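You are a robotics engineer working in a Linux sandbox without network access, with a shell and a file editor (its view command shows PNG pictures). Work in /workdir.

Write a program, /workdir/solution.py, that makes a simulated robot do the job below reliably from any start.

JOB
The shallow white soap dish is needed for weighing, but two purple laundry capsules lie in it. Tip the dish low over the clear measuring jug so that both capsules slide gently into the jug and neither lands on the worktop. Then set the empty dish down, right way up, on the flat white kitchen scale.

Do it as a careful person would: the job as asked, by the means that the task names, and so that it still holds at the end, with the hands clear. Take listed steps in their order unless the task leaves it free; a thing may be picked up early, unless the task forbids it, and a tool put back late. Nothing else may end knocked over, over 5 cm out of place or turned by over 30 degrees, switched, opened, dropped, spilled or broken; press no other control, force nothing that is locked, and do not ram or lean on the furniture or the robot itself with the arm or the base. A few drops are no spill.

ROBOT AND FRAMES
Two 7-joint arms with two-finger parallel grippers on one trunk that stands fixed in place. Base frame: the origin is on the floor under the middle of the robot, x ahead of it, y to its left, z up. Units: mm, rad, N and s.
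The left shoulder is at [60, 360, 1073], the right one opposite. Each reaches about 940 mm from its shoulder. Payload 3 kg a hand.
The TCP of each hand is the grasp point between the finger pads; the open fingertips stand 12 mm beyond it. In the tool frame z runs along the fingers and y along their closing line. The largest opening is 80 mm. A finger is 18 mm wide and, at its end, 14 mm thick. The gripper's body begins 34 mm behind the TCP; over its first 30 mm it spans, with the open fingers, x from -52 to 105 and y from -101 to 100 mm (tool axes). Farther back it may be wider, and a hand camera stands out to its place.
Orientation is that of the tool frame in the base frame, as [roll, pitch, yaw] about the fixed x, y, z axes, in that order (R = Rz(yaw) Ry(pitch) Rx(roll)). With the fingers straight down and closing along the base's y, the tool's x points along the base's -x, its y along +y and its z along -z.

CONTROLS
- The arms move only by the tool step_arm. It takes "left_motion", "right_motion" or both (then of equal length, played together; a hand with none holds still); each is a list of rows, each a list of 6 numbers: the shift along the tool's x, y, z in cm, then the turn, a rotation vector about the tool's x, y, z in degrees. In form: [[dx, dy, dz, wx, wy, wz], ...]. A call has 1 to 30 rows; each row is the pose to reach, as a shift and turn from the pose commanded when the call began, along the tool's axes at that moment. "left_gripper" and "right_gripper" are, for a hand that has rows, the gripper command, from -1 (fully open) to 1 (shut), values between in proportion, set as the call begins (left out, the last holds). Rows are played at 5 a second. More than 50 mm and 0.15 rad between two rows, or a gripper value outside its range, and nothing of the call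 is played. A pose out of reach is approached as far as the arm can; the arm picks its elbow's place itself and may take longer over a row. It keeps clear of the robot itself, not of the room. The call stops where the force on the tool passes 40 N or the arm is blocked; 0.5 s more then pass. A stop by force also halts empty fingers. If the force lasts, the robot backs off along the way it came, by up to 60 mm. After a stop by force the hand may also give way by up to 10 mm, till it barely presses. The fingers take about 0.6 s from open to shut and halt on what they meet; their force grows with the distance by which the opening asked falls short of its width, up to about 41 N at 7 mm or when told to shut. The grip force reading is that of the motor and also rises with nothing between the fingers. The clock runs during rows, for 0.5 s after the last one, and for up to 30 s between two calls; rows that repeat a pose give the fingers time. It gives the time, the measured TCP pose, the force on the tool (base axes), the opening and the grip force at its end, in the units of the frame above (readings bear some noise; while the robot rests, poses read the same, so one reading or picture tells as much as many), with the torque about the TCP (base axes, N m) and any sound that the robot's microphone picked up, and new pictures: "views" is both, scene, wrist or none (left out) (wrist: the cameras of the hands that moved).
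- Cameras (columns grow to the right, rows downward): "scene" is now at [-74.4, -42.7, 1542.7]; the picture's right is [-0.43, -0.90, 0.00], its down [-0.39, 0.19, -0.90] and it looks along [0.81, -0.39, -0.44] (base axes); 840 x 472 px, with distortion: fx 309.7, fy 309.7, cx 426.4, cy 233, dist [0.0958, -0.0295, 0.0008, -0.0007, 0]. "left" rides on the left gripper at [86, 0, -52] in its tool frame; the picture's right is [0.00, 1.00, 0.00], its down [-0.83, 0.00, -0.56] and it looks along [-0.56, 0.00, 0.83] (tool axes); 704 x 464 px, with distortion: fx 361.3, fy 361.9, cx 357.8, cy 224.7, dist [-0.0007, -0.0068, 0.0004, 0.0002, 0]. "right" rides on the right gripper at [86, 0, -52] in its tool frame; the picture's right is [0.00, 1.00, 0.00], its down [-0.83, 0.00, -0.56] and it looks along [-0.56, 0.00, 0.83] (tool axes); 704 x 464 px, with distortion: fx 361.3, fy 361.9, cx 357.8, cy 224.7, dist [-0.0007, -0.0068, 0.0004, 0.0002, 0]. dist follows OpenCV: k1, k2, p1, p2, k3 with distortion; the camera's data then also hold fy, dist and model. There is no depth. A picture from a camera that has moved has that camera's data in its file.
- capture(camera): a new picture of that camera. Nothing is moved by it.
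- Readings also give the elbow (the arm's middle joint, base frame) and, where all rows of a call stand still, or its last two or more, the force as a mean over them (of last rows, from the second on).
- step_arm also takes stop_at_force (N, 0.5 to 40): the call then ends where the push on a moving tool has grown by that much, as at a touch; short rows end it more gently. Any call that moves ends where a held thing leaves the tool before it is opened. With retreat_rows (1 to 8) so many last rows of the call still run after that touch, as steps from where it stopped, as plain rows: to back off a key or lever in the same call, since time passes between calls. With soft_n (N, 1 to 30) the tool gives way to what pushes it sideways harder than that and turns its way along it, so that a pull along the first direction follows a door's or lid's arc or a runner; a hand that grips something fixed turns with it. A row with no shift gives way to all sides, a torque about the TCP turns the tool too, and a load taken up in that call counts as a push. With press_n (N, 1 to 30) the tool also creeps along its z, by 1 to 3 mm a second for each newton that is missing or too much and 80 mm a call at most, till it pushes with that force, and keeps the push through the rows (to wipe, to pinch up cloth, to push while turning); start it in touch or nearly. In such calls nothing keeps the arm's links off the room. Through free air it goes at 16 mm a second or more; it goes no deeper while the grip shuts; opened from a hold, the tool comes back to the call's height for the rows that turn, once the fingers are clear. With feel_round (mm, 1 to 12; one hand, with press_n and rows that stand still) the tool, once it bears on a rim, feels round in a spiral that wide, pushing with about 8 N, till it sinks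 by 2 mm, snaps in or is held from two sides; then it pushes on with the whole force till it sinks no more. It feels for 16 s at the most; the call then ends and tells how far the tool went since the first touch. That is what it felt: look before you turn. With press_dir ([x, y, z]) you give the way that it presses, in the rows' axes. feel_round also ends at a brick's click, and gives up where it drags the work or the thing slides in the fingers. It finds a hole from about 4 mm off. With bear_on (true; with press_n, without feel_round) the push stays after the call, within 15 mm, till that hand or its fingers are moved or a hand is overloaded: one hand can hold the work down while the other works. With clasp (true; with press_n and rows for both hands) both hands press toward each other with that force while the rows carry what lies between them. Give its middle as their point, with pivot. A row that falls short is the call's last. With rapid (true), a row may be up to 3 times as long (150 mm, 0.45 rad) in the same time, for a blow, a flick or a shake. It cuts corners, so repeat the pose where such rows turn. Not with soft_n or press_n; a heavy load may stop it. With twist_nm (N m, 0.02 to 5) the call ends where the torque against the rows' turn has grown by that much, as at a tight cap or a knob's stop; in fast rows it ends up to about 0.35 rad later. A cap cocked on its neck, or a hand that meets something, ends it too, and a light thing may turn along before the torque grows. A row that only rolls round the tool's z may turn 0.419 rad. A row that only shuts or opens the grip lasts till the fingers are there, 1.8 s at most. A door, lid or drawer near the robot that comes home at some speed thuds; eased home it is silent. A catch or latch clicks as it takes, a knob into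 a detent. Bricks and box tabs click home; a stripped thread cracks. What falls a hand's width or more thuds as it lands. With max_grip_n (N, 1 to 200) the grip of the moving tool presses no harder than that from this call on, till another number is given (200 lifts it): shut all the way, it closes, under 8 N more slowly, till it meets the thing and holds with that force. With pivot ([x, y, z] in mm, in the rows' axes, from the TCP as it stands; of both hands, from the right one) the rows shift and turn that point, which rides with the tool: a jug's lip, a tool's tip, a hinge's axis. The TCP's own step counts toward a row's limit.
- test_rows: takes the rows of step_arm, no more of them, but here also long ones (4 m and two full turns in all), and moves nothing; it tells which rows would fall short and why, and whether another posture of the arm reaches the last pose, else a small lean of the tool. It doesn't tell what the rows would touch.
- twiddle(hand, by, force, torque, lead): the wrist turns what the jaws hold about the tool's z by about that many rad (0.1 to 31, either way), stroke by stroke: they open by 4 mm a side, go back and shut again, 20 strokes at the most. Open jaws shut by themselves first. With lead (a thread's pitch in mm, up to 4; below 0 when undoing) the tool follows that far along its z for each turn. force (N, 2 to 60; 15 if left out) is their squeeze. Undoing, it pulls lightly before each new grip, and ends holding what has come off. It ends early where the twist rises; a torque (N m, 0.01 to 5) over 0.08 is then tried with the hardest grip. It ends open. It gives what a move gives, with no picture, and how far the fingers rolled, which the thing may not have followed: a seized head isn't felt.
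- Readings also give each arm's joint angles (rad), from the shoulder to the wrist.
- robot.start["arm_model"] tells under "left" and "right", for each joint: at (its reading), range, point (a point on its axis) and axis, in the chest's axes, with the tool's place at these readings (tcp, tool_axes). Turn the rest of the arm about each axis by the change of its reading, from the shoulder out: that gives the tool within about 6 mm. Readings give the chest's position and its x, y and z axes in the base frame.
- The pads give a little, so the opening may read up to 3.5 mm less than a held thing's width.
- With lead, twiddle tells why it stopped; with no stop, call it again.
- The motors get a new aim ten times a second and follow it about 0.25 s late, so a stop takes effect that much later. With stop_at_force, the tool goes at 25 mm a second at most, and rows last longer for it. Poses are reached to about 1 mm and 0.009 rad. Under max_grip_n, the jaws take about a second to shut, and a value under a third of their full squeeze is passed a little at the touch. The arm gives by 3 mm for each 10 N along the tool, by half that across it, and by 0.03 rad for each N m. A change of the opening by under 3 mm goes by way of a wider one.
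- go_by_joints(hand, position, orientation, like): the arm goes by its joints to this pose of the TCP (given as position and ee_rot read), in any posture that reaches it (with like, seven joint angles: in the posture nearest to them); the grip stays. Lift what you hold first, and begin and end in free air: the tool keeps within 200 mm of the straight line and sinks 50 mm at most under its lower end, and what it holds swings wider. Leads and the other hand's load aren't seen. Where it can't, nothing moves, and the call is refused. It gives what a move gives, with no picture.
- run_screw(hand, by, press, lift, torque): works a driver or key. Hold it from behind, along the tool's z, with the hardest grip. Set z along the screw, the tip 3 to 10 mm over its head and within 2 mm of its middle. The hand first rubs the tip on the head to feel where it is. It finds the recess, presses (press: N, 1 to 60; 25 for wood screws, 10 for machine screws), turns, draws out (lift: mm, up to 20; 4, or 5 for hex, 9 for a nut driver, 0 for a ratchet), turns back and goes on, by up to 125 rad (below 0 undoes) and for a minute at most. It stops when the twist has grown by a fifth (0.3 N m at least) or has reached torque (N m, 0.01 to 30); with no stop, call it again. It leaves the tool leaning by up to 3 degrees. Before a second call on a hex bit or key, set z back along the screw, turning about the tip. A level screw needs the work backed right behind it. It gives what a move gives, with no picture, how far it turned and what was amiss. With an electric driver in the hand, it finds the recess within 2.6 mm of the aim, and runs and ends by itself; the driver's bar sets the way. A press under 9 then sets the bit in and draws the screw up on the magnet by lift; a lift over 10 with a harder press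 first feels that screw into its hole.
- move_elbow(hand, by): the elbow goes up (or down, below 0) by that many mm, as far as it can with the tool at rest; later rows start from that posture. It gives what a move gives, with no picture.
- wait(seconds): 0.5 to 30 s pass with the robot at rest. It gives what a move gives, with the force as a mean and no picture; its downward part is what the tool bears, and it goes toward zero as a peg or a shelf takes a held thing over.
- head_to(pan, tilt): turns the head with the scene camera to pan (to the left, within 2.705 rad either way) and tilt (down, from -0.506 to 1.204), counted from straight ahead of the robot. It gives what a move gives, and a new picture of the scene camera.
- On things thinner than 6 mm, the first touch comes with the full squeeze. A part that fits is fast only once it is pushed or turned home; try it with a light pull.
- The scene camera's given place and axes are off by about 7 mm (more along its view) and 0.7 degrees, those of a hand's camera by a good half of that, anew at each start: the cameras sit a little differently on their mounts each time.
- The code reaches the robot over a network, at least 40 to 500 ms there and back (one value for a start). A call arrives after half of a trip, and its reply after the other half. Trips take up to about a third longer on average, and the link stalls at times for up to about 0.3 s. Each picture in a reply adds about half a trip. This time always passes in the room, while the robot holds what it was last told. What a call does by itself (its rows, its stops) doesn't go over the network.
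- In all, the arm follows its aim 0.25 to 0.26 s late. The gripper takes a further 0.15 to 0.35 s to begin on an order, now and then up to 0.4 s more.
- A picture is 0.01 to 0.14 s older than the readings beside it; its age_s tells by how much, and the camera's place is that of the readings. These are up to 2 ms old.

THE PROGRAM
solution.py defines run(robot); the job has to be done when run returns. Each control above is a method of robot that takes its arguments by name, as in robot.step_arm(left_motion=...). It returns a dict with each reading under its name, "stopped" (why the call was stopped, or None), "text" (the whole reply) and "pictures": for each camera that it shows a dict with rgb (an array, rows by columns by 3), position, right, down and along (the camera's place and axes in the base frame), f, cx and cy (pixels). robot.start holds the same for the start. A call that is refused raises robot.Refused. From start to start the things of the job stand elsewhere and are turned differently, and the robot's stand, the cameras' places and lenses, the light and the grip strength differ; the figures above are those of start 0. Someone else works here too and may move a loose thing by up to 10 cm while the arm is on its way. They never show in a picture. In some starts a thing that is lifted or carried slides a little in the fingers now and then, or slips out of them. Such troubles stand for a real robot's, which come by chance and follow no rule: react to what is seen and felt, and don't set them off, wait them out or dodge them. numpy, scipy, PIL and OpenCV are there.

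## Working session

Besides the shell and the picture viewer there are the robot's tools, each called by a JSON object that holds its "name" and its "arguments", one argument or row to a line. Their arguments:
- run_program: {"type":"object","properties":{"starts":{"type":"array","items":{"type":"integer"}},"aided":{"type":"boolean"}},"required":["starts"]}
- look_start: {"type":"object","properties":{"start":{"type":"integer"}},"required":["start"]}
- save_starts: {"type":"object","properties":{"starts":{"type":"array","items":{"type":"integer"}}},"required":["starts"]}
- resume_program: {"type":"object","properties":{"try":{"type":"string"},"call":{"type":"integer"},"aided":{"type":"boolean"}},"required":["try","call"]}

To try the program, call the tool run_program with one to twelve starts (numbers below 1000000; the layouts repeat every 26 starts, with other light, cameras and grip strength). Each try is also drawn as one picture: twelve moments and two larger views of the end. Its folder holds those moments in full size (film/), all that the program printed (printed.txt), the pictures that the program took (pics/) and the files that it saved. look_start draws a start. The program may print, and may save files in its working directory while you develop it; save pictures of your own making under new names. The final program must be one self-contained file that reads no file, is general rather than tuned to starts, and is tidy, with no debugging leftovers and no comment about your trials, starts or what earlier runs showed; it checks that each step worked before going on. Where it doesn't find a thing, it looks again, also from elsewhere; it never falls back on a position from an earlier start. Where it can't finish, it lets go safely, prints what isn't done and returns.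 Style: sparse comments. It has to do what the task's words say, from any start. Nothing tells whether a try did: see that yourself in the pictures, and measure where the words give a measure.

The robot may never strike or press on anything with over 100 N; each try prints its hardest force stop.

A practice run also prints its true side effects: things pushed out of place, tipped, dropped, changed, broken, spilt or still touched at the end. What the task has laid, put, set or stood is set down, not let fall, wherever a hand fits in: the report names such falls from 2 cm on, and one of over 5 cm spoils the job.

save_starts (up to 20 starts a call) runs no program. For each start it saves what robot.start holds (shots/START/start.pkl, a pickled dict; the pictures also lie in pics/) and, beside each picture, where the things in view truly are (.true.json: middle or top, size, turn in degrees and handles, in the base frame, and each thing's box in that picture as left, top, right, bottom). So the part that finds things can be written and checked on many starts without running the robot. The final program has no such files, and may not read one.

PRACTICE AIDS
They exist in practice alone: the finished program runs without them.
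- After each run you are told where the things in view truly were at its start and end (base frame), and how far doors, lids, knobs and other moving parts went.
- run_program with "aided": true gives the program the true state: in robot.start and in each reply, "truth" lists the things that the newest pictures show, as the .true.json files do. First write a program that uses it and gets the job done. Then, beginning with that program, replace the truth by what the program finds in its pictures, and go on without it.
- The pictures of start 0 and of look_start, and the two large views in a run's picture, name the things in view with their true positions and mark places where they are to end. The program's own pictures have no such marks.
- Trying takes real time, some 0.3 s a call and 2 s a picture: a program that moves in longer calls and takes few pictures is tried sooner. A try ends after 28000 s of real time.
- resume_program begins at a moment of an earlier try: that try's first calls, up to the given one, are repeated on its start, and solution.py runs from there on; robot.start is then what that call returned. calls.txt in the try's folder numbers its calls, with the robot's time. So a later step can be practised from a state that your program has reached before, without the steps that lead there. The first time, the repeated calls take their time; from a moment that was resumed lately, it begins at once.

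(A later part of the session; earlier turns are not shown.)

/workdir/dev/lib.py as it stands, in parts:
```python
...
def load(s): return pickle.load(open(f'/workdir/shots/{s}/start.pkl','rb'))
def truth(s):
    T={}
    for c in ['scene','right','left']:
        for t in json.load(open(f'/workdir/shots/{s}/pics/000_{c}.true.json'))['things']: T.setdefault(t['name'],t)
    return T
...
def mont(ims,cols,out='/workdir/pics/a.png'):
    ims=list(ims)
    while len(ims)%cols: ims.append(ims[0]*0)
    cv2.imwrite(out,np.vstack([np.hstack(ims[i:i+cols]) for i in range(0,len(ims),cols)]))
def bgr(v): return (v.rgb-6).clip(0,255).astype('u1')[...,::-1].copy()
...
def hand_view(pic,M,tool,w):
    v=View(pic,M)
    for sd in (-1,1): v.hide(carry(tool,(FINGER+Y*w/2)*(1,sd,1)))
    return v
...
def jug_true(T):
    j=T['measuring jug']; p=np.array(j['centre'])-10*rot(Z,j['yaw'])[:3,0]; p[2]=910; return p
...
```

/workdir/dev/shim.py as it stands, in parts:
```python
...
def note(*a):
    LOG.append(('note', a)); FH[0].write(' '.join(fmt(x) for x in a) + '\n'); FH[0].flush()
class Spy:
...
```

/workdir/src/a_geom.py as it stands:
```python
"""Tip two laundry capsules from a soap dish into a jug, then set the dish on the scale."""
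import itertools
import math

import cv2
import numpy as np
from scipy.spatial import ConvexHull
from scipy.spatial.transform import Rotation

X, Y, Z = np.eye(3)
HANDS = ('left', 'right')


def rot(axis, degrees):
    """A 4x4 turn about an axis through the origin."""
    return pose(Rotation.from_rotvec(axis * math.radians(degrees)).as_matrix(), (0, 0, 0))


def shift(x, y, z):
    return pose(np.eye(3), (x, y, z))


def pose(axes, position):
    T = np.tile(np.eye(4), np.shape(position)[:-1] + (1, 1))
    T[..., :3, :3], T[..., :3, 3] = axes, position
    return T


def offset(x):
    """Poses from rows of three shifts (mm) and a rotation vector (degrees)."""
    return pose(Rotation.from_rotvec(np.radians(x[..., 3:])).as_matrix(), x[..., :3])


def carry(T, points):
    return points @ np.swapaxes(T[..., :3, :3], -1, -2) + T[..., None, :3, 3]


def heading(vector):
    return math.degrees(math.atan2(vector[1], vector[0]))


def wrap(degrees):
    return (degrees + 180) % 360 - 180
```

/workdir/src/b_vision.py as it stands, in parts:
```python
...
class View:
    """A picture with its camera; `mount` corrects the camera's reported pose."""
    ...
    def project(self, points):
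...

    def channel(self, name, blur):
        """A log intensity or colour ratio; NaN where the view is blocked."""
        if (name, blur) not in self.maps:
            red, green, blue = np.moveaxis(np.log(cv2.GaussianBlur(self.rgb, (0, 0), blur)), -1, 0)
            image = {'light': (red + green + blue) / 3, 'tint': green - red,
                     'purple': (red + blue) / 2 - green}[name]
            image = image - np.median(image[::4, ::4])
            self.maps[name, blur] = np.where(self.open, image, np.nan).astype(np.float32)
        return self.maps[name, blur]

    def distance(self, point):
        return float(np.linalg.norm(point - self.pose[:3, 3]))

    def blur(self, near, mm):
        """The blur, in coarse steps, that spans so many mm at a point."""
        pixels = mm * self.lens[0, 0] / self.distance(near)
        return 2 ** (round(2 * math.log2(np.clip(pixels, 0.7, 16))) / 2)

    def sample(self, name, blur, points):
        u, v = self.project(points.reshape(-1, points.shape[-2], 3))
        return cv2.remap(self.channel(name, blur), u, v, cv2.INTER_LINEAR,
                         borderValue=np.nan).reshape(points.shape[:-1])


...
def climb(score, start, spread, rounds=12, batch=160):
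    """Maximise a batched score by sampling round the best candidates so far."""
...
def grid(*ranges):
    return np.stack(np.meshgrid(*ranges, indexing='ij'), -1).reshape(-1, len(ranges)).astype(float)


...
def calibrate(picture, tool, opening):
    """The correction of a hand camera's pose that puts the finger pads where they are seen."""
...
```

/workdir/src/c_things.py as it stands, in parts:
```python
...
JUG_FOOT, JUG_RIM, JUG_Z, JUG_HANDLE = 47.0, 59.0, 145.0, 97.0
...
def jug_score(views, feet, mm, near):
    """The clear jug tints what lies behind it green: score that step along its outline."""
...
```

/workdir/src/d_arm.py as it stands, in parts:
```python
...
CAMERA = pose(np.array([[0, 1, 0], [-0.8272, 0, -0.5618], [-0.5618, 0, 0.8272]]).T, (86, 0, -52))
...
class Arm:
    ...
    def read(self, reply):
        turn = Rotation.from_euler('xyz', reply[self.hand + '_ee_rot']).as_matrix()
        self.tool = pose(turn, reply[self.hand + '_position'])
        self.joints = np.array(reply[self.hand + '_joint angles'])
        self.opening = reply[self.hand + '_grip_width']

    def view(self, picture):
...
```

```bash
cd /workdir && sed -i "s/    LOG.append(('note', a)); FH/    a = tuple(str(x) if isinstance(x, Exception) else x for x in a)\n    LOG.append(('note', a)); FH/" dev/shim.py; cut -c1-220 runs/013_start36/log.txt | sed 's/ q\[[^]]*\]//; s/ kitc.*//; s/meas[^l]*//' | sed -n 12,42p; echo; grep -v '^      T\|^    #\|^held\|^onpan' runs/013_start38/log.txt | cut -c1-120 | head -40; for d in 010_start0 009_start133 011_start3; do echo $d; grep -h -B3 -A1 'left the tool' runs/$d/log.txt runs/$d/printed.txt runs/$d/calls.txt 2>/dev/null | cut -c1-200 | sed 's/ q\[[^]]*\]//' | head -6; done
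```

```text
state False False 0.00 0.00
grasp 12 [-inf -inf -inf -inf -inf -inf -inf -inf -inf -inf -inf -inf 4.88 -inf 4.74 -inf 4.27 -inf -inf 3.83 -inf 3.25 -inf -inf]
    #5 t18.3 right n25 p[620.2, -140.3, 1103.6] w11.6 F[0.1, -0.9, -0.2]  
      T #6 right soap[662 -187 922]/45/0 laun[646 -202 929]/45/0 laun[677 -171 929]/45/0
onpan <906.5 -153.4 926.8|0.0 0.0 92.6> 0.48
dish <661.5 -186.9 909.7|0.0 0.0 135.3> 4.45
    #7 t21.3 right n7 p[621.2, -138.4, 994.1] w11.6 F[-0.6, -1.3, -0.1]  
      T #8 right soap[662 -187 922]/45/0 laun[646 -202 929]/45/0 laun[677 -171 929]/45/0
onpan <890.3 -135.1 926.8|0.0 0.0 9.5> 0.31
dish <662.4 -187.0 909.7|0.0 0.0 135.4> 3.52
    #9 t24.0 right n5 p[634.3, -150.4, 938.5] w11.6 F[0.0, 0.9, 0.6]  
    #10 t25.9 right n8 p[637.1, -154.2, 929.1] w11.5 F[-0.2, -0.8, 0.7] stopped in row 6 (right hand): the force on the tool changed by as much as was asked; the commanded pos
touch 1.02
    #11 t28.2 right n6 p[637.9, -153.8, 929.1] w3.8 F[-1.0, -0.6, 3.3]  
    #12 t30.9 right n10 p[639.9, -153.3, 1099.8] w0.2 F[-0.6, 0.5, -0.2] stopped in row 10 (right hand): the held thing left the tool; the commanded pose is now the 
SETBACK stopped in row 10 (right hand): the held thing left the tool; the commanded pose is now the 
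    #13 t35.1 right n17 p[628.4, -312.1, 1241.6] w79.6 F[-0.5, -0.2, -1.3]  
      T #14 right soap[634 -119 922]/41/0 laun[643 -247 919]/-63/180 laun[741 -154 919]/61/180
      T #15 left soap[634 -119 922]/41/0 laun[643 -247 919]/-63/180 laun[741 -154 919]/61/180
scale0 <857.4 -102.7 931.0|0.0 0.0 -45.3> 1.11
onpan <895.7 -139.1 927.7|0.0 0.0 144.9> 0.44
dish <632.6 -118.3 908.1|0.0 0.0 131.1> 4.45
jug0 [ 816.4 -377.4  909.7] 0.48
purple 0.00
state True False 0.00 3530.69
grasp 18 [2.99 -inf 2.73 -inf 2.39 -inf -inf 2.77 -inf 2.91 -inf 2.48 -inf -inf -inf -inf -inf -inf 3.61 -inf 2.56 -inf -inf -inf]
    #16 t43.6 right n25 p[679.1, -162.0, 1105.0] w11.5 F[0.3, 0.6, 0.4]  
      T #17 right soap[634 -119 922]/41/0 laun[643 -247 919]/-63/180 laun[741 -154 919]/61/180
onpan <824.5 -152.4 927.7|0.0 0.0 121.6> 0.45
dish <633.8 -119.4 909.3|0.0 0.0 131.5> 4.32
    #18 t46.7 right n7 p[679.7, -163.4, 995.2] w11.5 F[0.2, -0.4, -0.4]  

first <591.3 -209.5 912.2|0.0 0.0 135.1> <786.4 -126.0 935.4|0.0 0.0 -45.1> [ 648.3 -373.9  913.9]
scale0 <788.2 -125.9 932.1|0.0 0.0 -45.6> 1.11
dish <593.1 -208.1 909.3|0.0 0.0 135.2> 4.70
jug0 [ 649.1 -373.5  909.3] 0.47
purple 2967.13
state False False 0.00 0.00
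grasp 12 [-inf -inf -inf -inf -inf -inf -inf -inf -inf -inf -inf -inf 4.82 -inf 4.6  -inf 4.19 -inf -inf -inf -inf -inf 
dish <590.9 -208.4 909.4|0.0 0.0 135.1> 4.50
dish <591.0 -209.2 909.1|0.0 0.0 134.7> 3.67
touch -0.61
pour 1.30 45
watch [ 648.9 -376.6  909.1] 0.34
watch [ 650.6 -377.3  909.1] 0.21
watch [ 650.9 -380.4  909.1] 0.20
watch [ 650.8 -378.   909.1] 0.22
SETBACK the jug is not to be seen
down <590.5 -210.0 908.6|-0.0 -0.1 -45.3> <591.0 -209.2 909.1|0.0 0.0 -45.3>
scale0 <788.3 -126.1 931.8|0.0 0.0 -45.7> 1.10
dish <591.6 -208.4 909.5|0.0 0.0 134.5> 4.70
jug0 [ 649.  -373.4  909.1] 0.46
purple 2777.25
state False False 0.00 0.00
grasp 0 [4.84 -inf 4.66 -inf 4.25 -inf -inf -inf -inf -inf -inf 2.93 -inf -inf -inf -inf -inf -inf -inf -inf -inf -inf -
dish <589.5 -208.2 909.4|0.0 0.0 134.4> 4.45
dish <589.8 -209.0 909.0|0.0 0.0 134.3> 3.57
touch -0.33
pour 1.29 60
watch [ 650.2 -378.6  909.1] 0.34
watch [ 714.  -437.4  909.1] 0.25
SETBACK the jug has been moved
pour 1.56 60
watch [ 656.3 -385.7  909.1] 0.22
watch [ 651.6 -379.5  909.1] 0.24
SETBACK the jug has been moved
pour 1.59 75
watch [ 649.9 -378.5  909.1] 0.38
watch [ 650.3 -377.6  909.1] 0.21
watch [ 650.  -378.   909.1] 0.20
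watch [ 650.4 -377.6  909.1] 0.23
purple 0.00
010_start0
    #9 t21.3 right n2 p[660.0, -97.7, 998.6] w12.2 F[0.7, -0.5, 0.6]  
    #10 t24.9 right n8 p[674.1, -112.7, 932.6] w12.2 F[0.5, 0.6, -0.4]  
    #11 t26.9 right n6 p[674.2, -112.6, 932.9] w3.7 F[0.6, -0.8, 0.4]  
    #12 t29.2 right n10 p[675.3, -114.1, 1076.5] w0.0 F[-0.7, -1.1, 0.8] stopped in row 9 (right hand): the held thing left the tool; the commanded pose i
Traceback (most recent call last):
--
009_start133
pre 5.6 [('soap', [609.0, -156.0, 922.0], 45.0, 0), ('meas', [725.0, -378.0, 982.0], 22.0, 0), ('laun', [593.0, -172.0, 929.0], 45.0, 0), ('laun', [624.0, -141.0, 929.0], 45.0, 0), ('kitc', [805.0, -7
go [ 570. -103.  998.] err [-0.1 -1.2  0.4] [ 0.   0.  -0.2] q [0.269, 0.326, 0.344, 1.826, -0.473, 1.353, 0.065] F [0.9, -0.5, -0.9] w 12.1
go [ 586. -119.  932.] err [ 0.6 -0.9  0.8] [ 0.1  0.  -0.2] q [0.258, 0.426, 0.309, 1.859, -0.529, 1.229, 0.098] F [-0.7, -1.3, 0.6] w 12.1
STOPPED stopped in row 9 (right hand): the held thing left the tool; the commanded pose is now the measured one
go [ 586. -119. 1112.] err [-16.7  14.1  48.6] [-0.2  0.   0.1] q [0.258, 0.279, 0.325, 1.731, -0.449, 1.464, -0.021] F [0.8, 1.3, 0.7] w 0.0
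011_start3
touch5 10 18 18.20 [0.5, 0.1, 0.3] [0.0, -0.01, 0.04] [609.0, -156.0, 922.0] 5.40
    #39 t75.8 right n6 p[578.2, -128.9, 928.4] w3.7 F[0.5, 0.0, 0.7]  
in 75.80 [ -5.9 -36.9  18.2] 45.00 0 3.70 28.10
    #40 t78.0 right n7 p[579.1, -128.1, 1027.8] w0.0 F[0.3, 0.2, 1.2] stopped in row 7 (right hand): the held thing left the tool; the commanded pose is n
```

View /workdir/runs/013_start36/film.png

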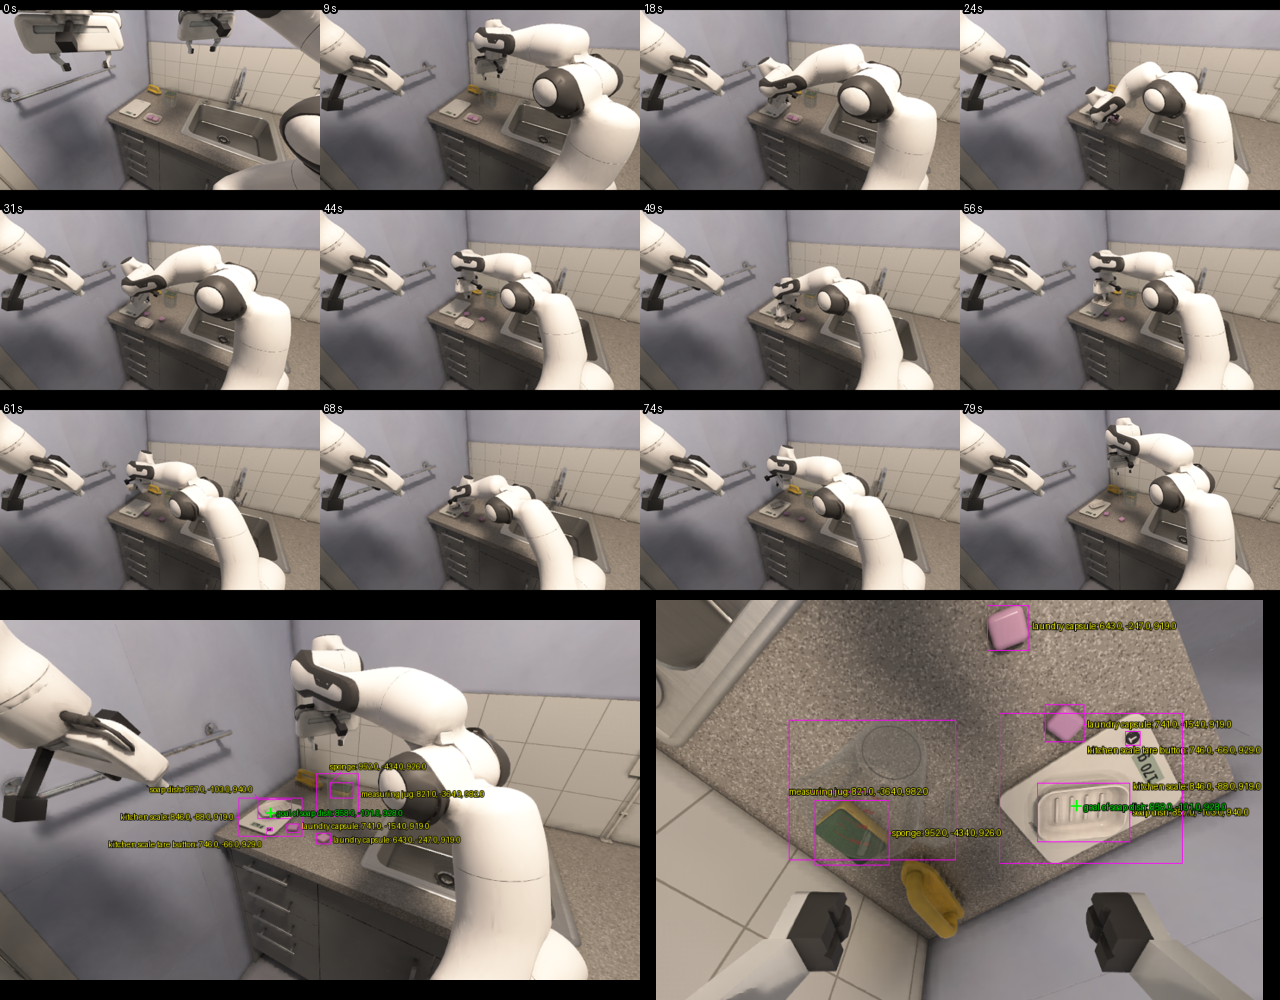

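```bash
cd /workdir/dev && cat > jugset.py <<'EOF'
from lib import *
from d_arm import CAMERA
def pic(path):
    j=json.load(open(path[:-4]+'.json')); j['rgb']=cv2.imread(path)[...,::-1]; return j
def cam(j): return pose(np.array([j['right'],j['down'],j['along']]).T,j['position'])
def views_of(d):
    s=int(d.split('start')[1]); work='left' if s%26 in(2,5) else 'right'; out=[]
    for h in HANDS:
        p=pic(f'/workdir/runs/{d}/pics/000_{h}.png'); M=calibrate(p,cam(p)@np.linalg.inv(CAMERA),80)[0]
        for f in sorted(glob.glob(f'/workdir/runs/{d}/pics/*_{h}.png'))[1:]:
            p=pic(f); tool=cam(p)@np.linalg.inv(CAMERA)
            if h==work and tool[2,3]<1190: continue
            out.append((d,os.path.basename(f)[:3],'work' if h==work else 'watch',p,M,tool,jug_true(truth(s%26))))
    return out
if __name__=='__main__':
    S=[]
    for d in sorted(glob.glob('/workdir/runs/01[23]_*')): S+=views_of(os.path.basename(d))
    pickle.dump(S,open('/workdir/dev/jugset.pkl','wb')); print(len(S),sum(x[2]=='work' for x in S))
EOF
python3 jugset.py; cat > t_j1.py <<'EOF'
from lib import *
S=pickle.load(open('jugset.pkl','rb')); ims=[]; seen=set()
for d,n,kind,p,M,tool,j in S:
    if (d,kind) in seen or d[-2:] not in ('32','38','35','27'): continue
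    seen.add((d,kind)); v=View(p,M); u,w=v.project(j[None]+70*Z); u,w=int(u[0]),int(w[0]); r=70 if kind=='watch' else 140
    cut=lambda im: cv2.resize(cv2.getRectSubPix(im,(2*r,2*r),(u,w)),(350,350),interpolation=cv2.INTER_CUBIC)
    t=v.channel('tint',v.blur(j,2)); 
    ims+=[cut(bgr(v)),cut(cv2.cvtColor((128+t*1200).clip(0,255).astype('u1'),cv2.COLOR_GRAY2BGR))]
mont(ims,4)
EOF
python3 t_j1.py
```

```text
135 36
```

View /workdir/pics/a.png

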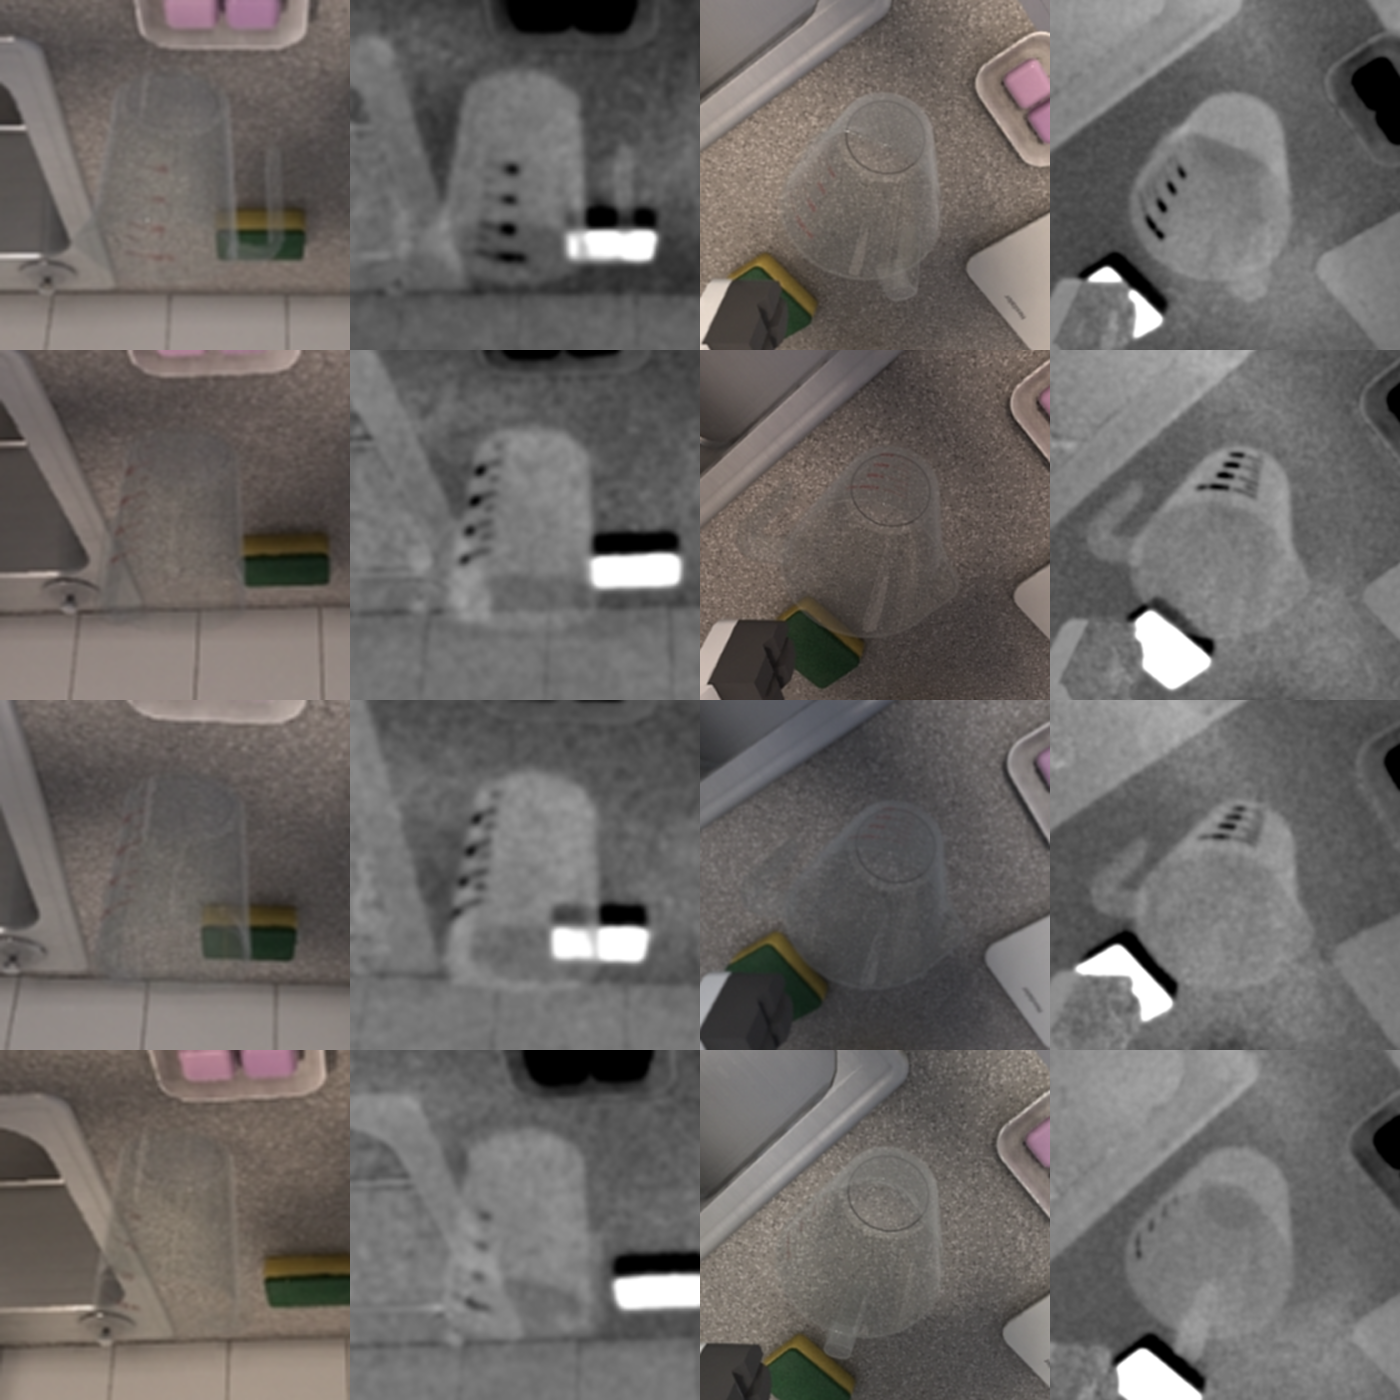

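```bash
cd /workdir/dev && cat > t_j2.py <<'EOF'
from lib import *
S=pickle.load(open('jugset.pkl','rb'))
S=[x for i,x in enumerate(S) if x[2]=='work' or i%2==0]
def steps(view,feet,mm,near,close,n=5,run=4):
    along = np.linspace(-1, 1, n * run)
    levels = np.r_[0 * along, 0 * along + 1, 0 * along + 1, 0.5 + 0.45 * along, 0.5 + 0.45 * along]
    east, north, height = (view.pose[:3, 3] - feet).T[..., None]
    flare = JUG_FOOT + (JUG_RIM - JUG_FOOT) * height / JUG_Z
    side = np.arccos(np.minimum(flare / np.hypot(east, north), 0.9))
    turn = np.arctan2(north, east) + np.hstack([side * along, math.pi + (math.pi - side) * along, side * along, side + 0 * along, 0 * along - side])
    normals = np.stack([np.cos(turn), np.sin(turn), 0 * turn], -1)
    points = feet[:, None] + normals * (JUG_FOOT + (JUG_RIM - JUG_FOOT) * levels)[:, None]
    points[..., 2] += JUG_Z * levels
    blur=view.blur(near,mm); view.maps.clear()
    if close:
        k=int(close*view.lens[0,0]/view.distance(near))|1
        t=view.channel('tint',1.0); t=cv2.morphologyEx(np.nan_to_num(t),cv2.MORPH_CLOSE,cv2.getStructuringElement(cv2.MORPH_ELLIPSE,(k,k)))
        view.maps['tint',blur]=np.where(view.open,cv2.GaussianBlur(t,(0,0),max(blur**2-1,0.1)**.5),np.nan).astype('f4')
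    gap = 1.3 * blur * view.distance(near) / view.lens[0, 0] * normals
    st = np.nan_to_num(view.sample('tint', blur, points - gap) - view.sample('tint', blur, points + gap)).reshape(len(feet),-1,run).mean(-1)
    st[:,2*n:3*n]*=-1
    return st
g=np.arange(-128,129,4); G=grid(g,g,[0]); far=np.hypot(G[:,0],G[:,1])>35
F={'old':lambda s:(np.tanh(s/.015)/(1+(s/.1)**2)).mean(-1),
   't8':lambda s:(np.tanh(s/.008)/(1+(s/.1)**2)).mean(-1),
   't8c6':lambda s:(np.tanh(s/.008)/(1+(s/.06)**4)).mean(-1),
   'pos':lambda s:(np.tanh(np.maximum(s,0)/.012)**2/(1+(s/.07)**4)).mean(-1),
   'grp':lambda s:np.sqrt(np.maximum((np.tanh(s/.008)/(1+(s/.07)**4)).reshape(len(s),5,-1).mean(-1),0)).mean(-1)**2,
}
for mm,close in ((2,0),(3.5,0),(2,14),(3.5,14)):
    R={k:[] for k in F}
    for d,n,kind,p,M,tool,j in S:
        v=hand_view(p,M,tool,80); st=steps(v,G+j,mm,j,close)
        for k,f in F.items():
            q=f(st); i=np.where(far,-9,q).argmax(); R[k].append((kind=='work',q[i],q[far].max(),np.hypot(*G[i,:2])))
    for k,r in R.items():
        r=np.array(r); print(mm,close,k.ljust(5),*['| true min %.2f med %.2f false med %.2f max %.2f ratio min %.2f err %.1f max %.0f'%(x[:,1].min(),np.median(x[:,1]),np.median(x[:,2]),x[:,2].max(),(x[:,1]/x[:,2]).min(),x[:,3].mean(),x[:,3].max()) for x in (r[r[:,0]==1],r[r[:,0]==0])])
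EOF
time python3 t_j2.py
```

```text
2 0 old   | true min 0.49 med 0.62 false med 0.28 max 0.44 ratio min 1.50 err 6.3 max 9 | true min 0.19 med 0.42 false med 0.27 max 0.38 ratio min 0.96 err 8.1 max 16
2 0 t8    | true min 0.56 med 0.72 false med 0.35 max 0.54 ratio min 1.35 err 5.9 max 9 | true min 0.30 med 0.57 false med 0.38 max 0.50 ratio min 1.03 err 9.0 max 22
2 0 t8c6  | true min 0.59 med 0.72 false med 0.35 max 0.56 ratio min 1.27 err 6.0 max 9 | true min 0.31 med 0.57 false med 0.39 max 0.52 ratio min 1.04 err 8.6 max 16
2 0 pos   | true min 0.51 med 0.67 false med 0.31 max 0.46 ratio min 1.57 err 6.3 max 9 | true min 0.17 med 0.40 false med 0.28 max 0.41 ratio min 1.00 err 7.5 max 26
2 0 grp   | true min 0.54 med 0.67 false med 0.32 max 0.44 ratio min 1.46 err 5.9 max 9 | true min 0.26 med 0.53 false med 0.33 max 0.46 ratio min 0.92 err 9.5 max 22
3.5 0 old   | true min 0.49 med 0.66 false med 0.30 max 0.45 ratio min 1.54 err 6.0 max 11 | true min 0.23 med 0.48 false med 0.31 max 0.40 ratio min 1.15 err 8.9 max 27
3.5 0 t8    | true min 0.56 med 0.73 false med 0.37 max 0.51 ratio min 1.46 err 5.5 max 11 | true min 0.35 med 0.64 false med 0.42 max 0.50 ratio min 1.10 err 9.1 max 16
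3.5 0 t8c6  | true min 0.57 med 0.73 false med 0.37 max 0.53 ratio min 1.37 err 5.7 max 14 | true min 0.35 med 0.65 false med 0.42 max 0.51 ratio min 1.11 err 9.0 max 16
3.5 0 pos   | true min 0.63 med 0.74 false med 0.37 max 0.53 ratio min 1.40 err 6.4 max 9 | true min 0.19 med 0.49 false med 0.35 max 0.44 ratio min 1.11 err 7.1 max 14
3.5 0 grp   | true min 0.56 med 0.68 false med 0.34 max 0.49 ratio min 1.26 err 6.6 max 14 | true min 0.30 med 0.60 false med 0.37 max 0.48 ratio min 0.96 err 10.0 max 25
2 14 old   | true min 0.51 med 0.60 false med 0.23 max 0.31 ratio min 1.97 err 6.1 max 9 | true min 0.19 med 0.41 false med 0.23 max 0.33 ratio min 0.97 err 8.3 max 27
2 14 t8    | true min 0.61 med 0.72 false med 0.29 max 0.42 ratio min 1.73 err 5.9 max 9 | true min 0.27 med 0.56 false med 0.32 max 0.43 ratio min 1.09 err 8.5 max 16
2 14 t8c6  | true min 0.64 med 0.72 false med 0.30 max 0.44 ratio min 1.74 err 5.9 max 9 | true min 0.27 med 0.58 false med 0.33 max 0.42 ratio min 1.14 err 8.1 max 14
2 14 pos   | true min 0.46 med 0.65 false med 0.26 max 0.36 ratio min 1.69 err 6.4 max 12 | true min 0.16 med 0.38 false med 0.24 max 0.37 ratio min 0.95 err 7.5 max 26
2 14 grp   | true min 0.58 med 0.67 false med 0.26 max 0.35 ratio min 1.90 err 6.0 max 12 | true min 0.19 med 0.52 false med 0.27 max 0.42 ratio min 0.97 err 9.0 max 16
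3.5 14 old   | true min 0.56 med 0.65 false med 0.27 max 0.38 ratio min 1.80 err 6.1 max 12 | true min 0.22 med 0.47 false med 0.28 max 0.37 ratio min 1.19 err 8.3 max 27
3.5 14 t8    | true min 0.63 med 0.73 false med 0.35 max 0.45 ratio min 1.64 err 5.9 max 13 | true min 0.30 med 0.62 false med 0.36 max 0.47 ratio min 1.16 err 9.4 max 18
3.5 14 t8c6  | true min 0.66 med 0.74 false med 0.35 max 0.46 ratio min 1.58 err 6.5 max 14 | true min 0.30 med 0.64 false med 0.37 max 0.46 ratio min 1.16 err 9.1 max 16
3.5 14 pos   | true min 0.56 med 0.73 false med 0.31 max 0.44 ratio min 1.36 err 6.9 max 13 | true min 0.20 med 0.47 false med 0.32 max 0.42 ratio min 1.16 err 6.9 max 14
3.5 14 grp   | true min 0.57 med 0.69 false med 0.33 max 0.46 ratio min 1.53 err 6.6 max 14 | true min 0.23 med 0.58 false med 0.32 max 0.45 ratio min 1.03 err 9.1 max 18
real	0m24.764s
user	0m21.979s
sys	0m3.551s
```

```bash
cd /workdir/dev && cat > t_j3.py <<'EOF'
from lib import *
exec(open('t_j2.py').read().split("S=[x for")[0].split('\n',1)[1]); exec('def steps'+open('t_j2.py').read().split('def steps')[1].split('for mm,close')[0])
last=None; bad=[]
for d,n,kind,p,M,tool,j in S:
    if kind!='watch': continue
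    v=hand_view(p,M,tool,80); q=F['old'](steps(v,G+j,3.5,j,14)); i=np.where(far,-9,q).argmax()
    if d!=last: print('\n'+d,end=' '); last=d
    print('%s:%.2f/%.2f'%(n,q[i],q[far].max()),end=' ')
    if q[i]<0.36: bad.append((v,j))
ims=[]
for v,j in bad[::max(1,len(bad)//4)][:4]:
    u,w=v.project(j[None]+70*Z); u,w=int(u[0]),int(w[0]); r=70
    cut=lambda im: cv2.resize(cv2.getRectSubPix(im,(2*r,2*r),(u,w)),(300,300),interpolation=cv2.INTER_CUBIC)
    v.maps.clear(); t=v.channel('tint',1.0)
    ims+=[cut(bgr(v)),cut(cv2.cvtColor((128+np.nan_to_num(t)*1200).clip(0,255).astype('u1'),cv2.COLOR_GRAY2BGR))]
mont(ims,4)
EOF
python3 t_j3.py
```

```text
012_start26 005:0.52/0.37 022:0.48/0.32 025:0.54/0.34 034:0.54/0.31 037:0.31/0.23 049:0.52/0.36 053:0.53/0.31 
012_start27 005:0.59/0.31 021:0.62/0.29 024:0.59/0.29 033:0.60/0.27 036:0.37/0.24 047:0.59/0.32 051:0.62/0.28 055:0.58/0.33 
012_start28 005:0.57/0.28 021:0.56/0.35 024:0.53/0.31 033:0.51/0.35 036:0.53/0.35 047:0.51/0.34 
012_start30 005:0.49/0.31 021:0.45/0.41 024:0.46/0.35 032:0.52/0.24 035:0.40/0.23 047:0.49/0.26 051:0.49/0.23 055:0.49/0.29 
012_start31 005:0.62/0.24 020:0.65/0.29 024:0.59/0.26 032:0.63/0.26 035:0.65/0.27 045:0.62/0.27 049:0.62/0.26 053:0.59/0.29 
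012_start32 005:0.43/0.29 022:0.42/0.28 025:0.40/0.27 
013_start33 005:0.46/0.29 020:0.48/0.33 023:0.46/0.31 031:0.44/0.27 034:0.33/0.25 046:0.43/0.28 
013_start34 005:0.45/0.32 020:0.46/0.35 023:0.44/0.33 031:0.41/0.29 034:0.29/0.24 046:0.40/0.28 
013_start35 005:0.50/0.33 021:0.50/0.33 024:0.49/0.30 032:0.51/0.32 035:0.22/0.18 045:0.48/0.34 
013_start36 005:0.45/0.37 019:0.45/0.28 033:0.46/0.34 037:0.39/0.28 047:0.45/0.31 
013_start37 005:0.42/0.35 021:0.46/0.30 024:0.45/0.28 032:0.42/0.29 035:0.38/0.21 046:0.40/0.28 
013_start38 005:0.48/0.23 021:0.48/0.24 024:0.46/0.24 027:0.43/0.22 029:0.46/0.26 045:0.47/0.23 061:0.50/0.26 064:0.48/0.26 070:0.52/0.26 072:0.48/0.25 078:0.47/0.25 082:0.43/0.23 084:0.42/0.23 086:0.46/0.25 094:0.53/0.25 097:0.38/0.18 108:0.51/0.23 
013_start39 005:0.42/0.25 021:0.43/0.29 024:0.42/0.34 027:0.41/0.26 035:0.41/0.21 038:0.28/0.21 050:0.42/0.21 
013_start40 005:0.63/0.31 021:0.61/0.32 024:0.63/0.34 032:0.63/0.30 035:0.17/0.18 045:0.61/0.32 
```

View /workdir/pics/a.png

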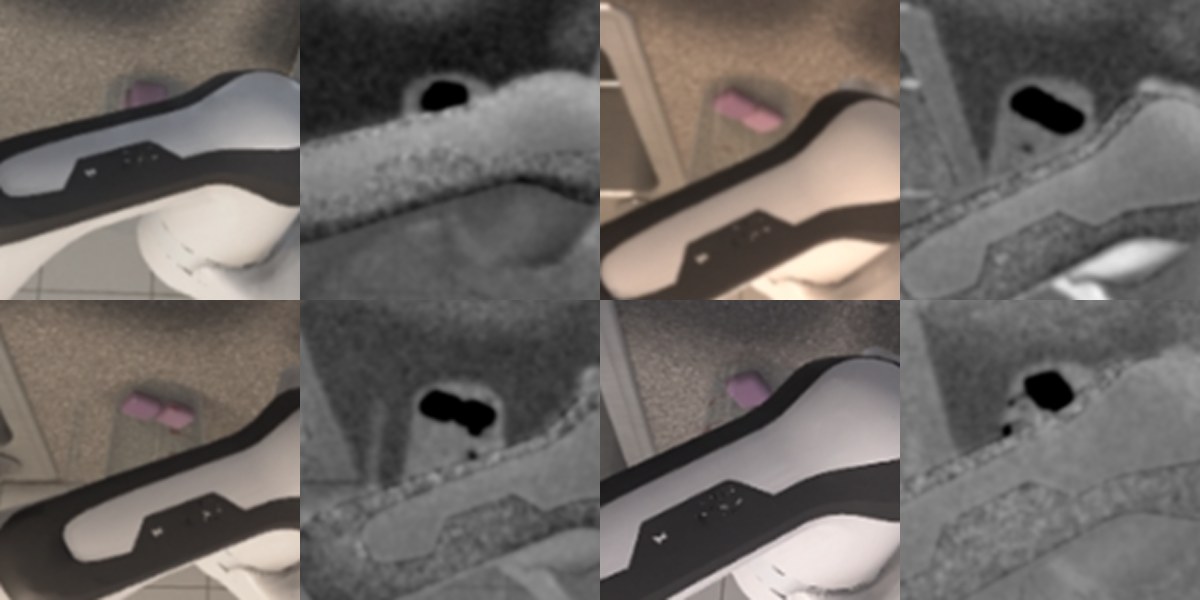

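```bash
cd /workdir && python3 - <<'EOF'
p='src/b_vision.py'; t=open(p).read()
a=t.index("    def channel"); b=t.index("    def distance")
t=t[:a]+'''    def channel(self, name, blur):
        """A log intensity or colour ratio; NaN where the view is blocked."""
        if (name, blur) not in self.maps:
            red, green, blue = np.moveaxis(np.log(cv2.GaussianBlur(self.rgb, (0, 0), blur)), -1, 0)
            image = {'light': (red + green + blue) / 3, 'tint': green - red,
                     'purple': (red + blue) / 2 - green}[name]
            if name == 'tint':
                # Closing wipes out the jug's red graduation marks.
                image = cv2.morphologyEx(image, cv2.MORPH_CLOSE, cv2.getStructuringElement(cv2.MORPH_ELLIPSE, (11, 11)))
            image = image - np.median(image[::4, ::4])
            self.maps[name, blur] = np.where(self.open, image, np.nan).astype(np.float32)
        return self.maps[name, blur]

'''+t[b:]
open(p,'w').write(t)
EOF
cd dev && cat > t_j4.py <<'EOF'
from lib import *
import c_things
S=pickle.load(open('jugset.pkl','rb'))
print(truth(0)['laundry capsule'],truth(0)['measuring jug'])
seen=set(); W=[]
for d,n,kind,p,M,tool,j in S:
    if (d,kind) in seen: continue
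    seen.add((d,kind)); W.append((d,kind,hand_view(p,M,tool,80),j,truth(int(d.split('start')[1])%26)['measuring jug']['yaw']))
for dims in ((47,59,145),(48,60,145),(49,59,142),(49,61,142),(50,60,140),(48,58,140)):
  c_things.JUG_FOOT,c_things.JUG_RIM,c_things.JUG_Z=dims
  for k in 'work','watch':
    R=[]
    for d,kind,v,j,yaw in W:
        if kind!=k: continue
        x,q=climb(lambda x:jug_score([v],x,2.5,j),j,(4,4,0),6,80); e=x-j
        R.append([*(rot(Z,-heading(j-v.pose[:3,3]))[:3,:3]@e)[:2],*(rot(Z,-yaw)[:3,:3]@e)[:2],q])
    R=np.array(R); print(dims,k,R.mean(0),R.std(0),R[:,4].min())
EOF
python3 t_j4.py
```

```text
{'name': 'laundry capsule', 'centre': [685.0, -163.0, 929.0], 'size': [40.0, 37.0, 19.0], 'yaw': 45.0, 'tilt': 0, 'foot_top_z': [919.0, 938.0], 'box': [338, 307, 355, 320]} {'name': 'measuring jug', 'centre': [844.0, -313.0, 982.0], 'size': [173.0, 120.0, 145.0], 'yaw': 38.0, 'tilt': 0, 'foot_top_z': [910.0, 1055.0], 'handles': [[907.0, -263.0, 990.0]], 'box': [354, 235, 398, 287]}
(47, 59, 145) work [-0.41 -0.8  -4.74  0.08  0.65] [3.62 4.03 2.   1.92 0.05] 0.5599112510681152
(47, 59, 145) watch [ 1.52 -2.69 -5.22 -0.45  0.45] [5.96 4.31 3.43 4.94 0.09] 0.32448288798332214
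(48, 60, 145) work [-0.3  -0.99 -4.76  0.28  0.66] [3.58 4.11 2.16 1.82 0.05] 0.574117124080658
(48, 60, 145) watch [ 3.   -2.65 -4.89 -1.14  0.45] [5.71 4.24 3.58 5.35 0.09] 0.32941609621047974
(49, 59, 142) work [ 1.17 -0.6  -3.93  0.06  0.65] [3.13 3.82 2.46 2.16 0.05] 0.554466962814331
(49, 59, 142) watch [ 5.92 -2.78 -5.17 -1.42  0.45] [6.44 4.29 5.24 6.81 0.09] 0.3371284604072571
(49, 61, 142) work [ 1.9  -0.95 -4.28 -0.04  0.65] [3.52 4.24 2.87 2.9  0.05] 0.5500243902206421
(49, 61, 142) watch [ 6.3  -2.59 -5.14 -1.63  0.45] [6.54 4.31 5.55 6.91 0.08] 0.3384377956390381
(50, 60, 140) work [ 3.14 -0.69 -4.17 -0.26  0.65] [3.87 4.1  3.65 3.37 0.04] 0.5537765026092529
(50, 60, 140) watch [ 8.69 -2.7  -5.43 -2.01  0.45] [6.86 4.53 7.19 8.08 0.08] 0.34162333607673645
(48, 58, 140) work [ 0.79 -0.4  -4.44 -0.48  0.63] [3.32 4.31 2.2  2.37 0.05] 0.5410435199737549
(48, 58, 140) watch [ 5.13 -2.68 -5.46 -0.81  0.44] [6.72 4.41 5.16 6.4  0.08] 0.3443824350833893
```

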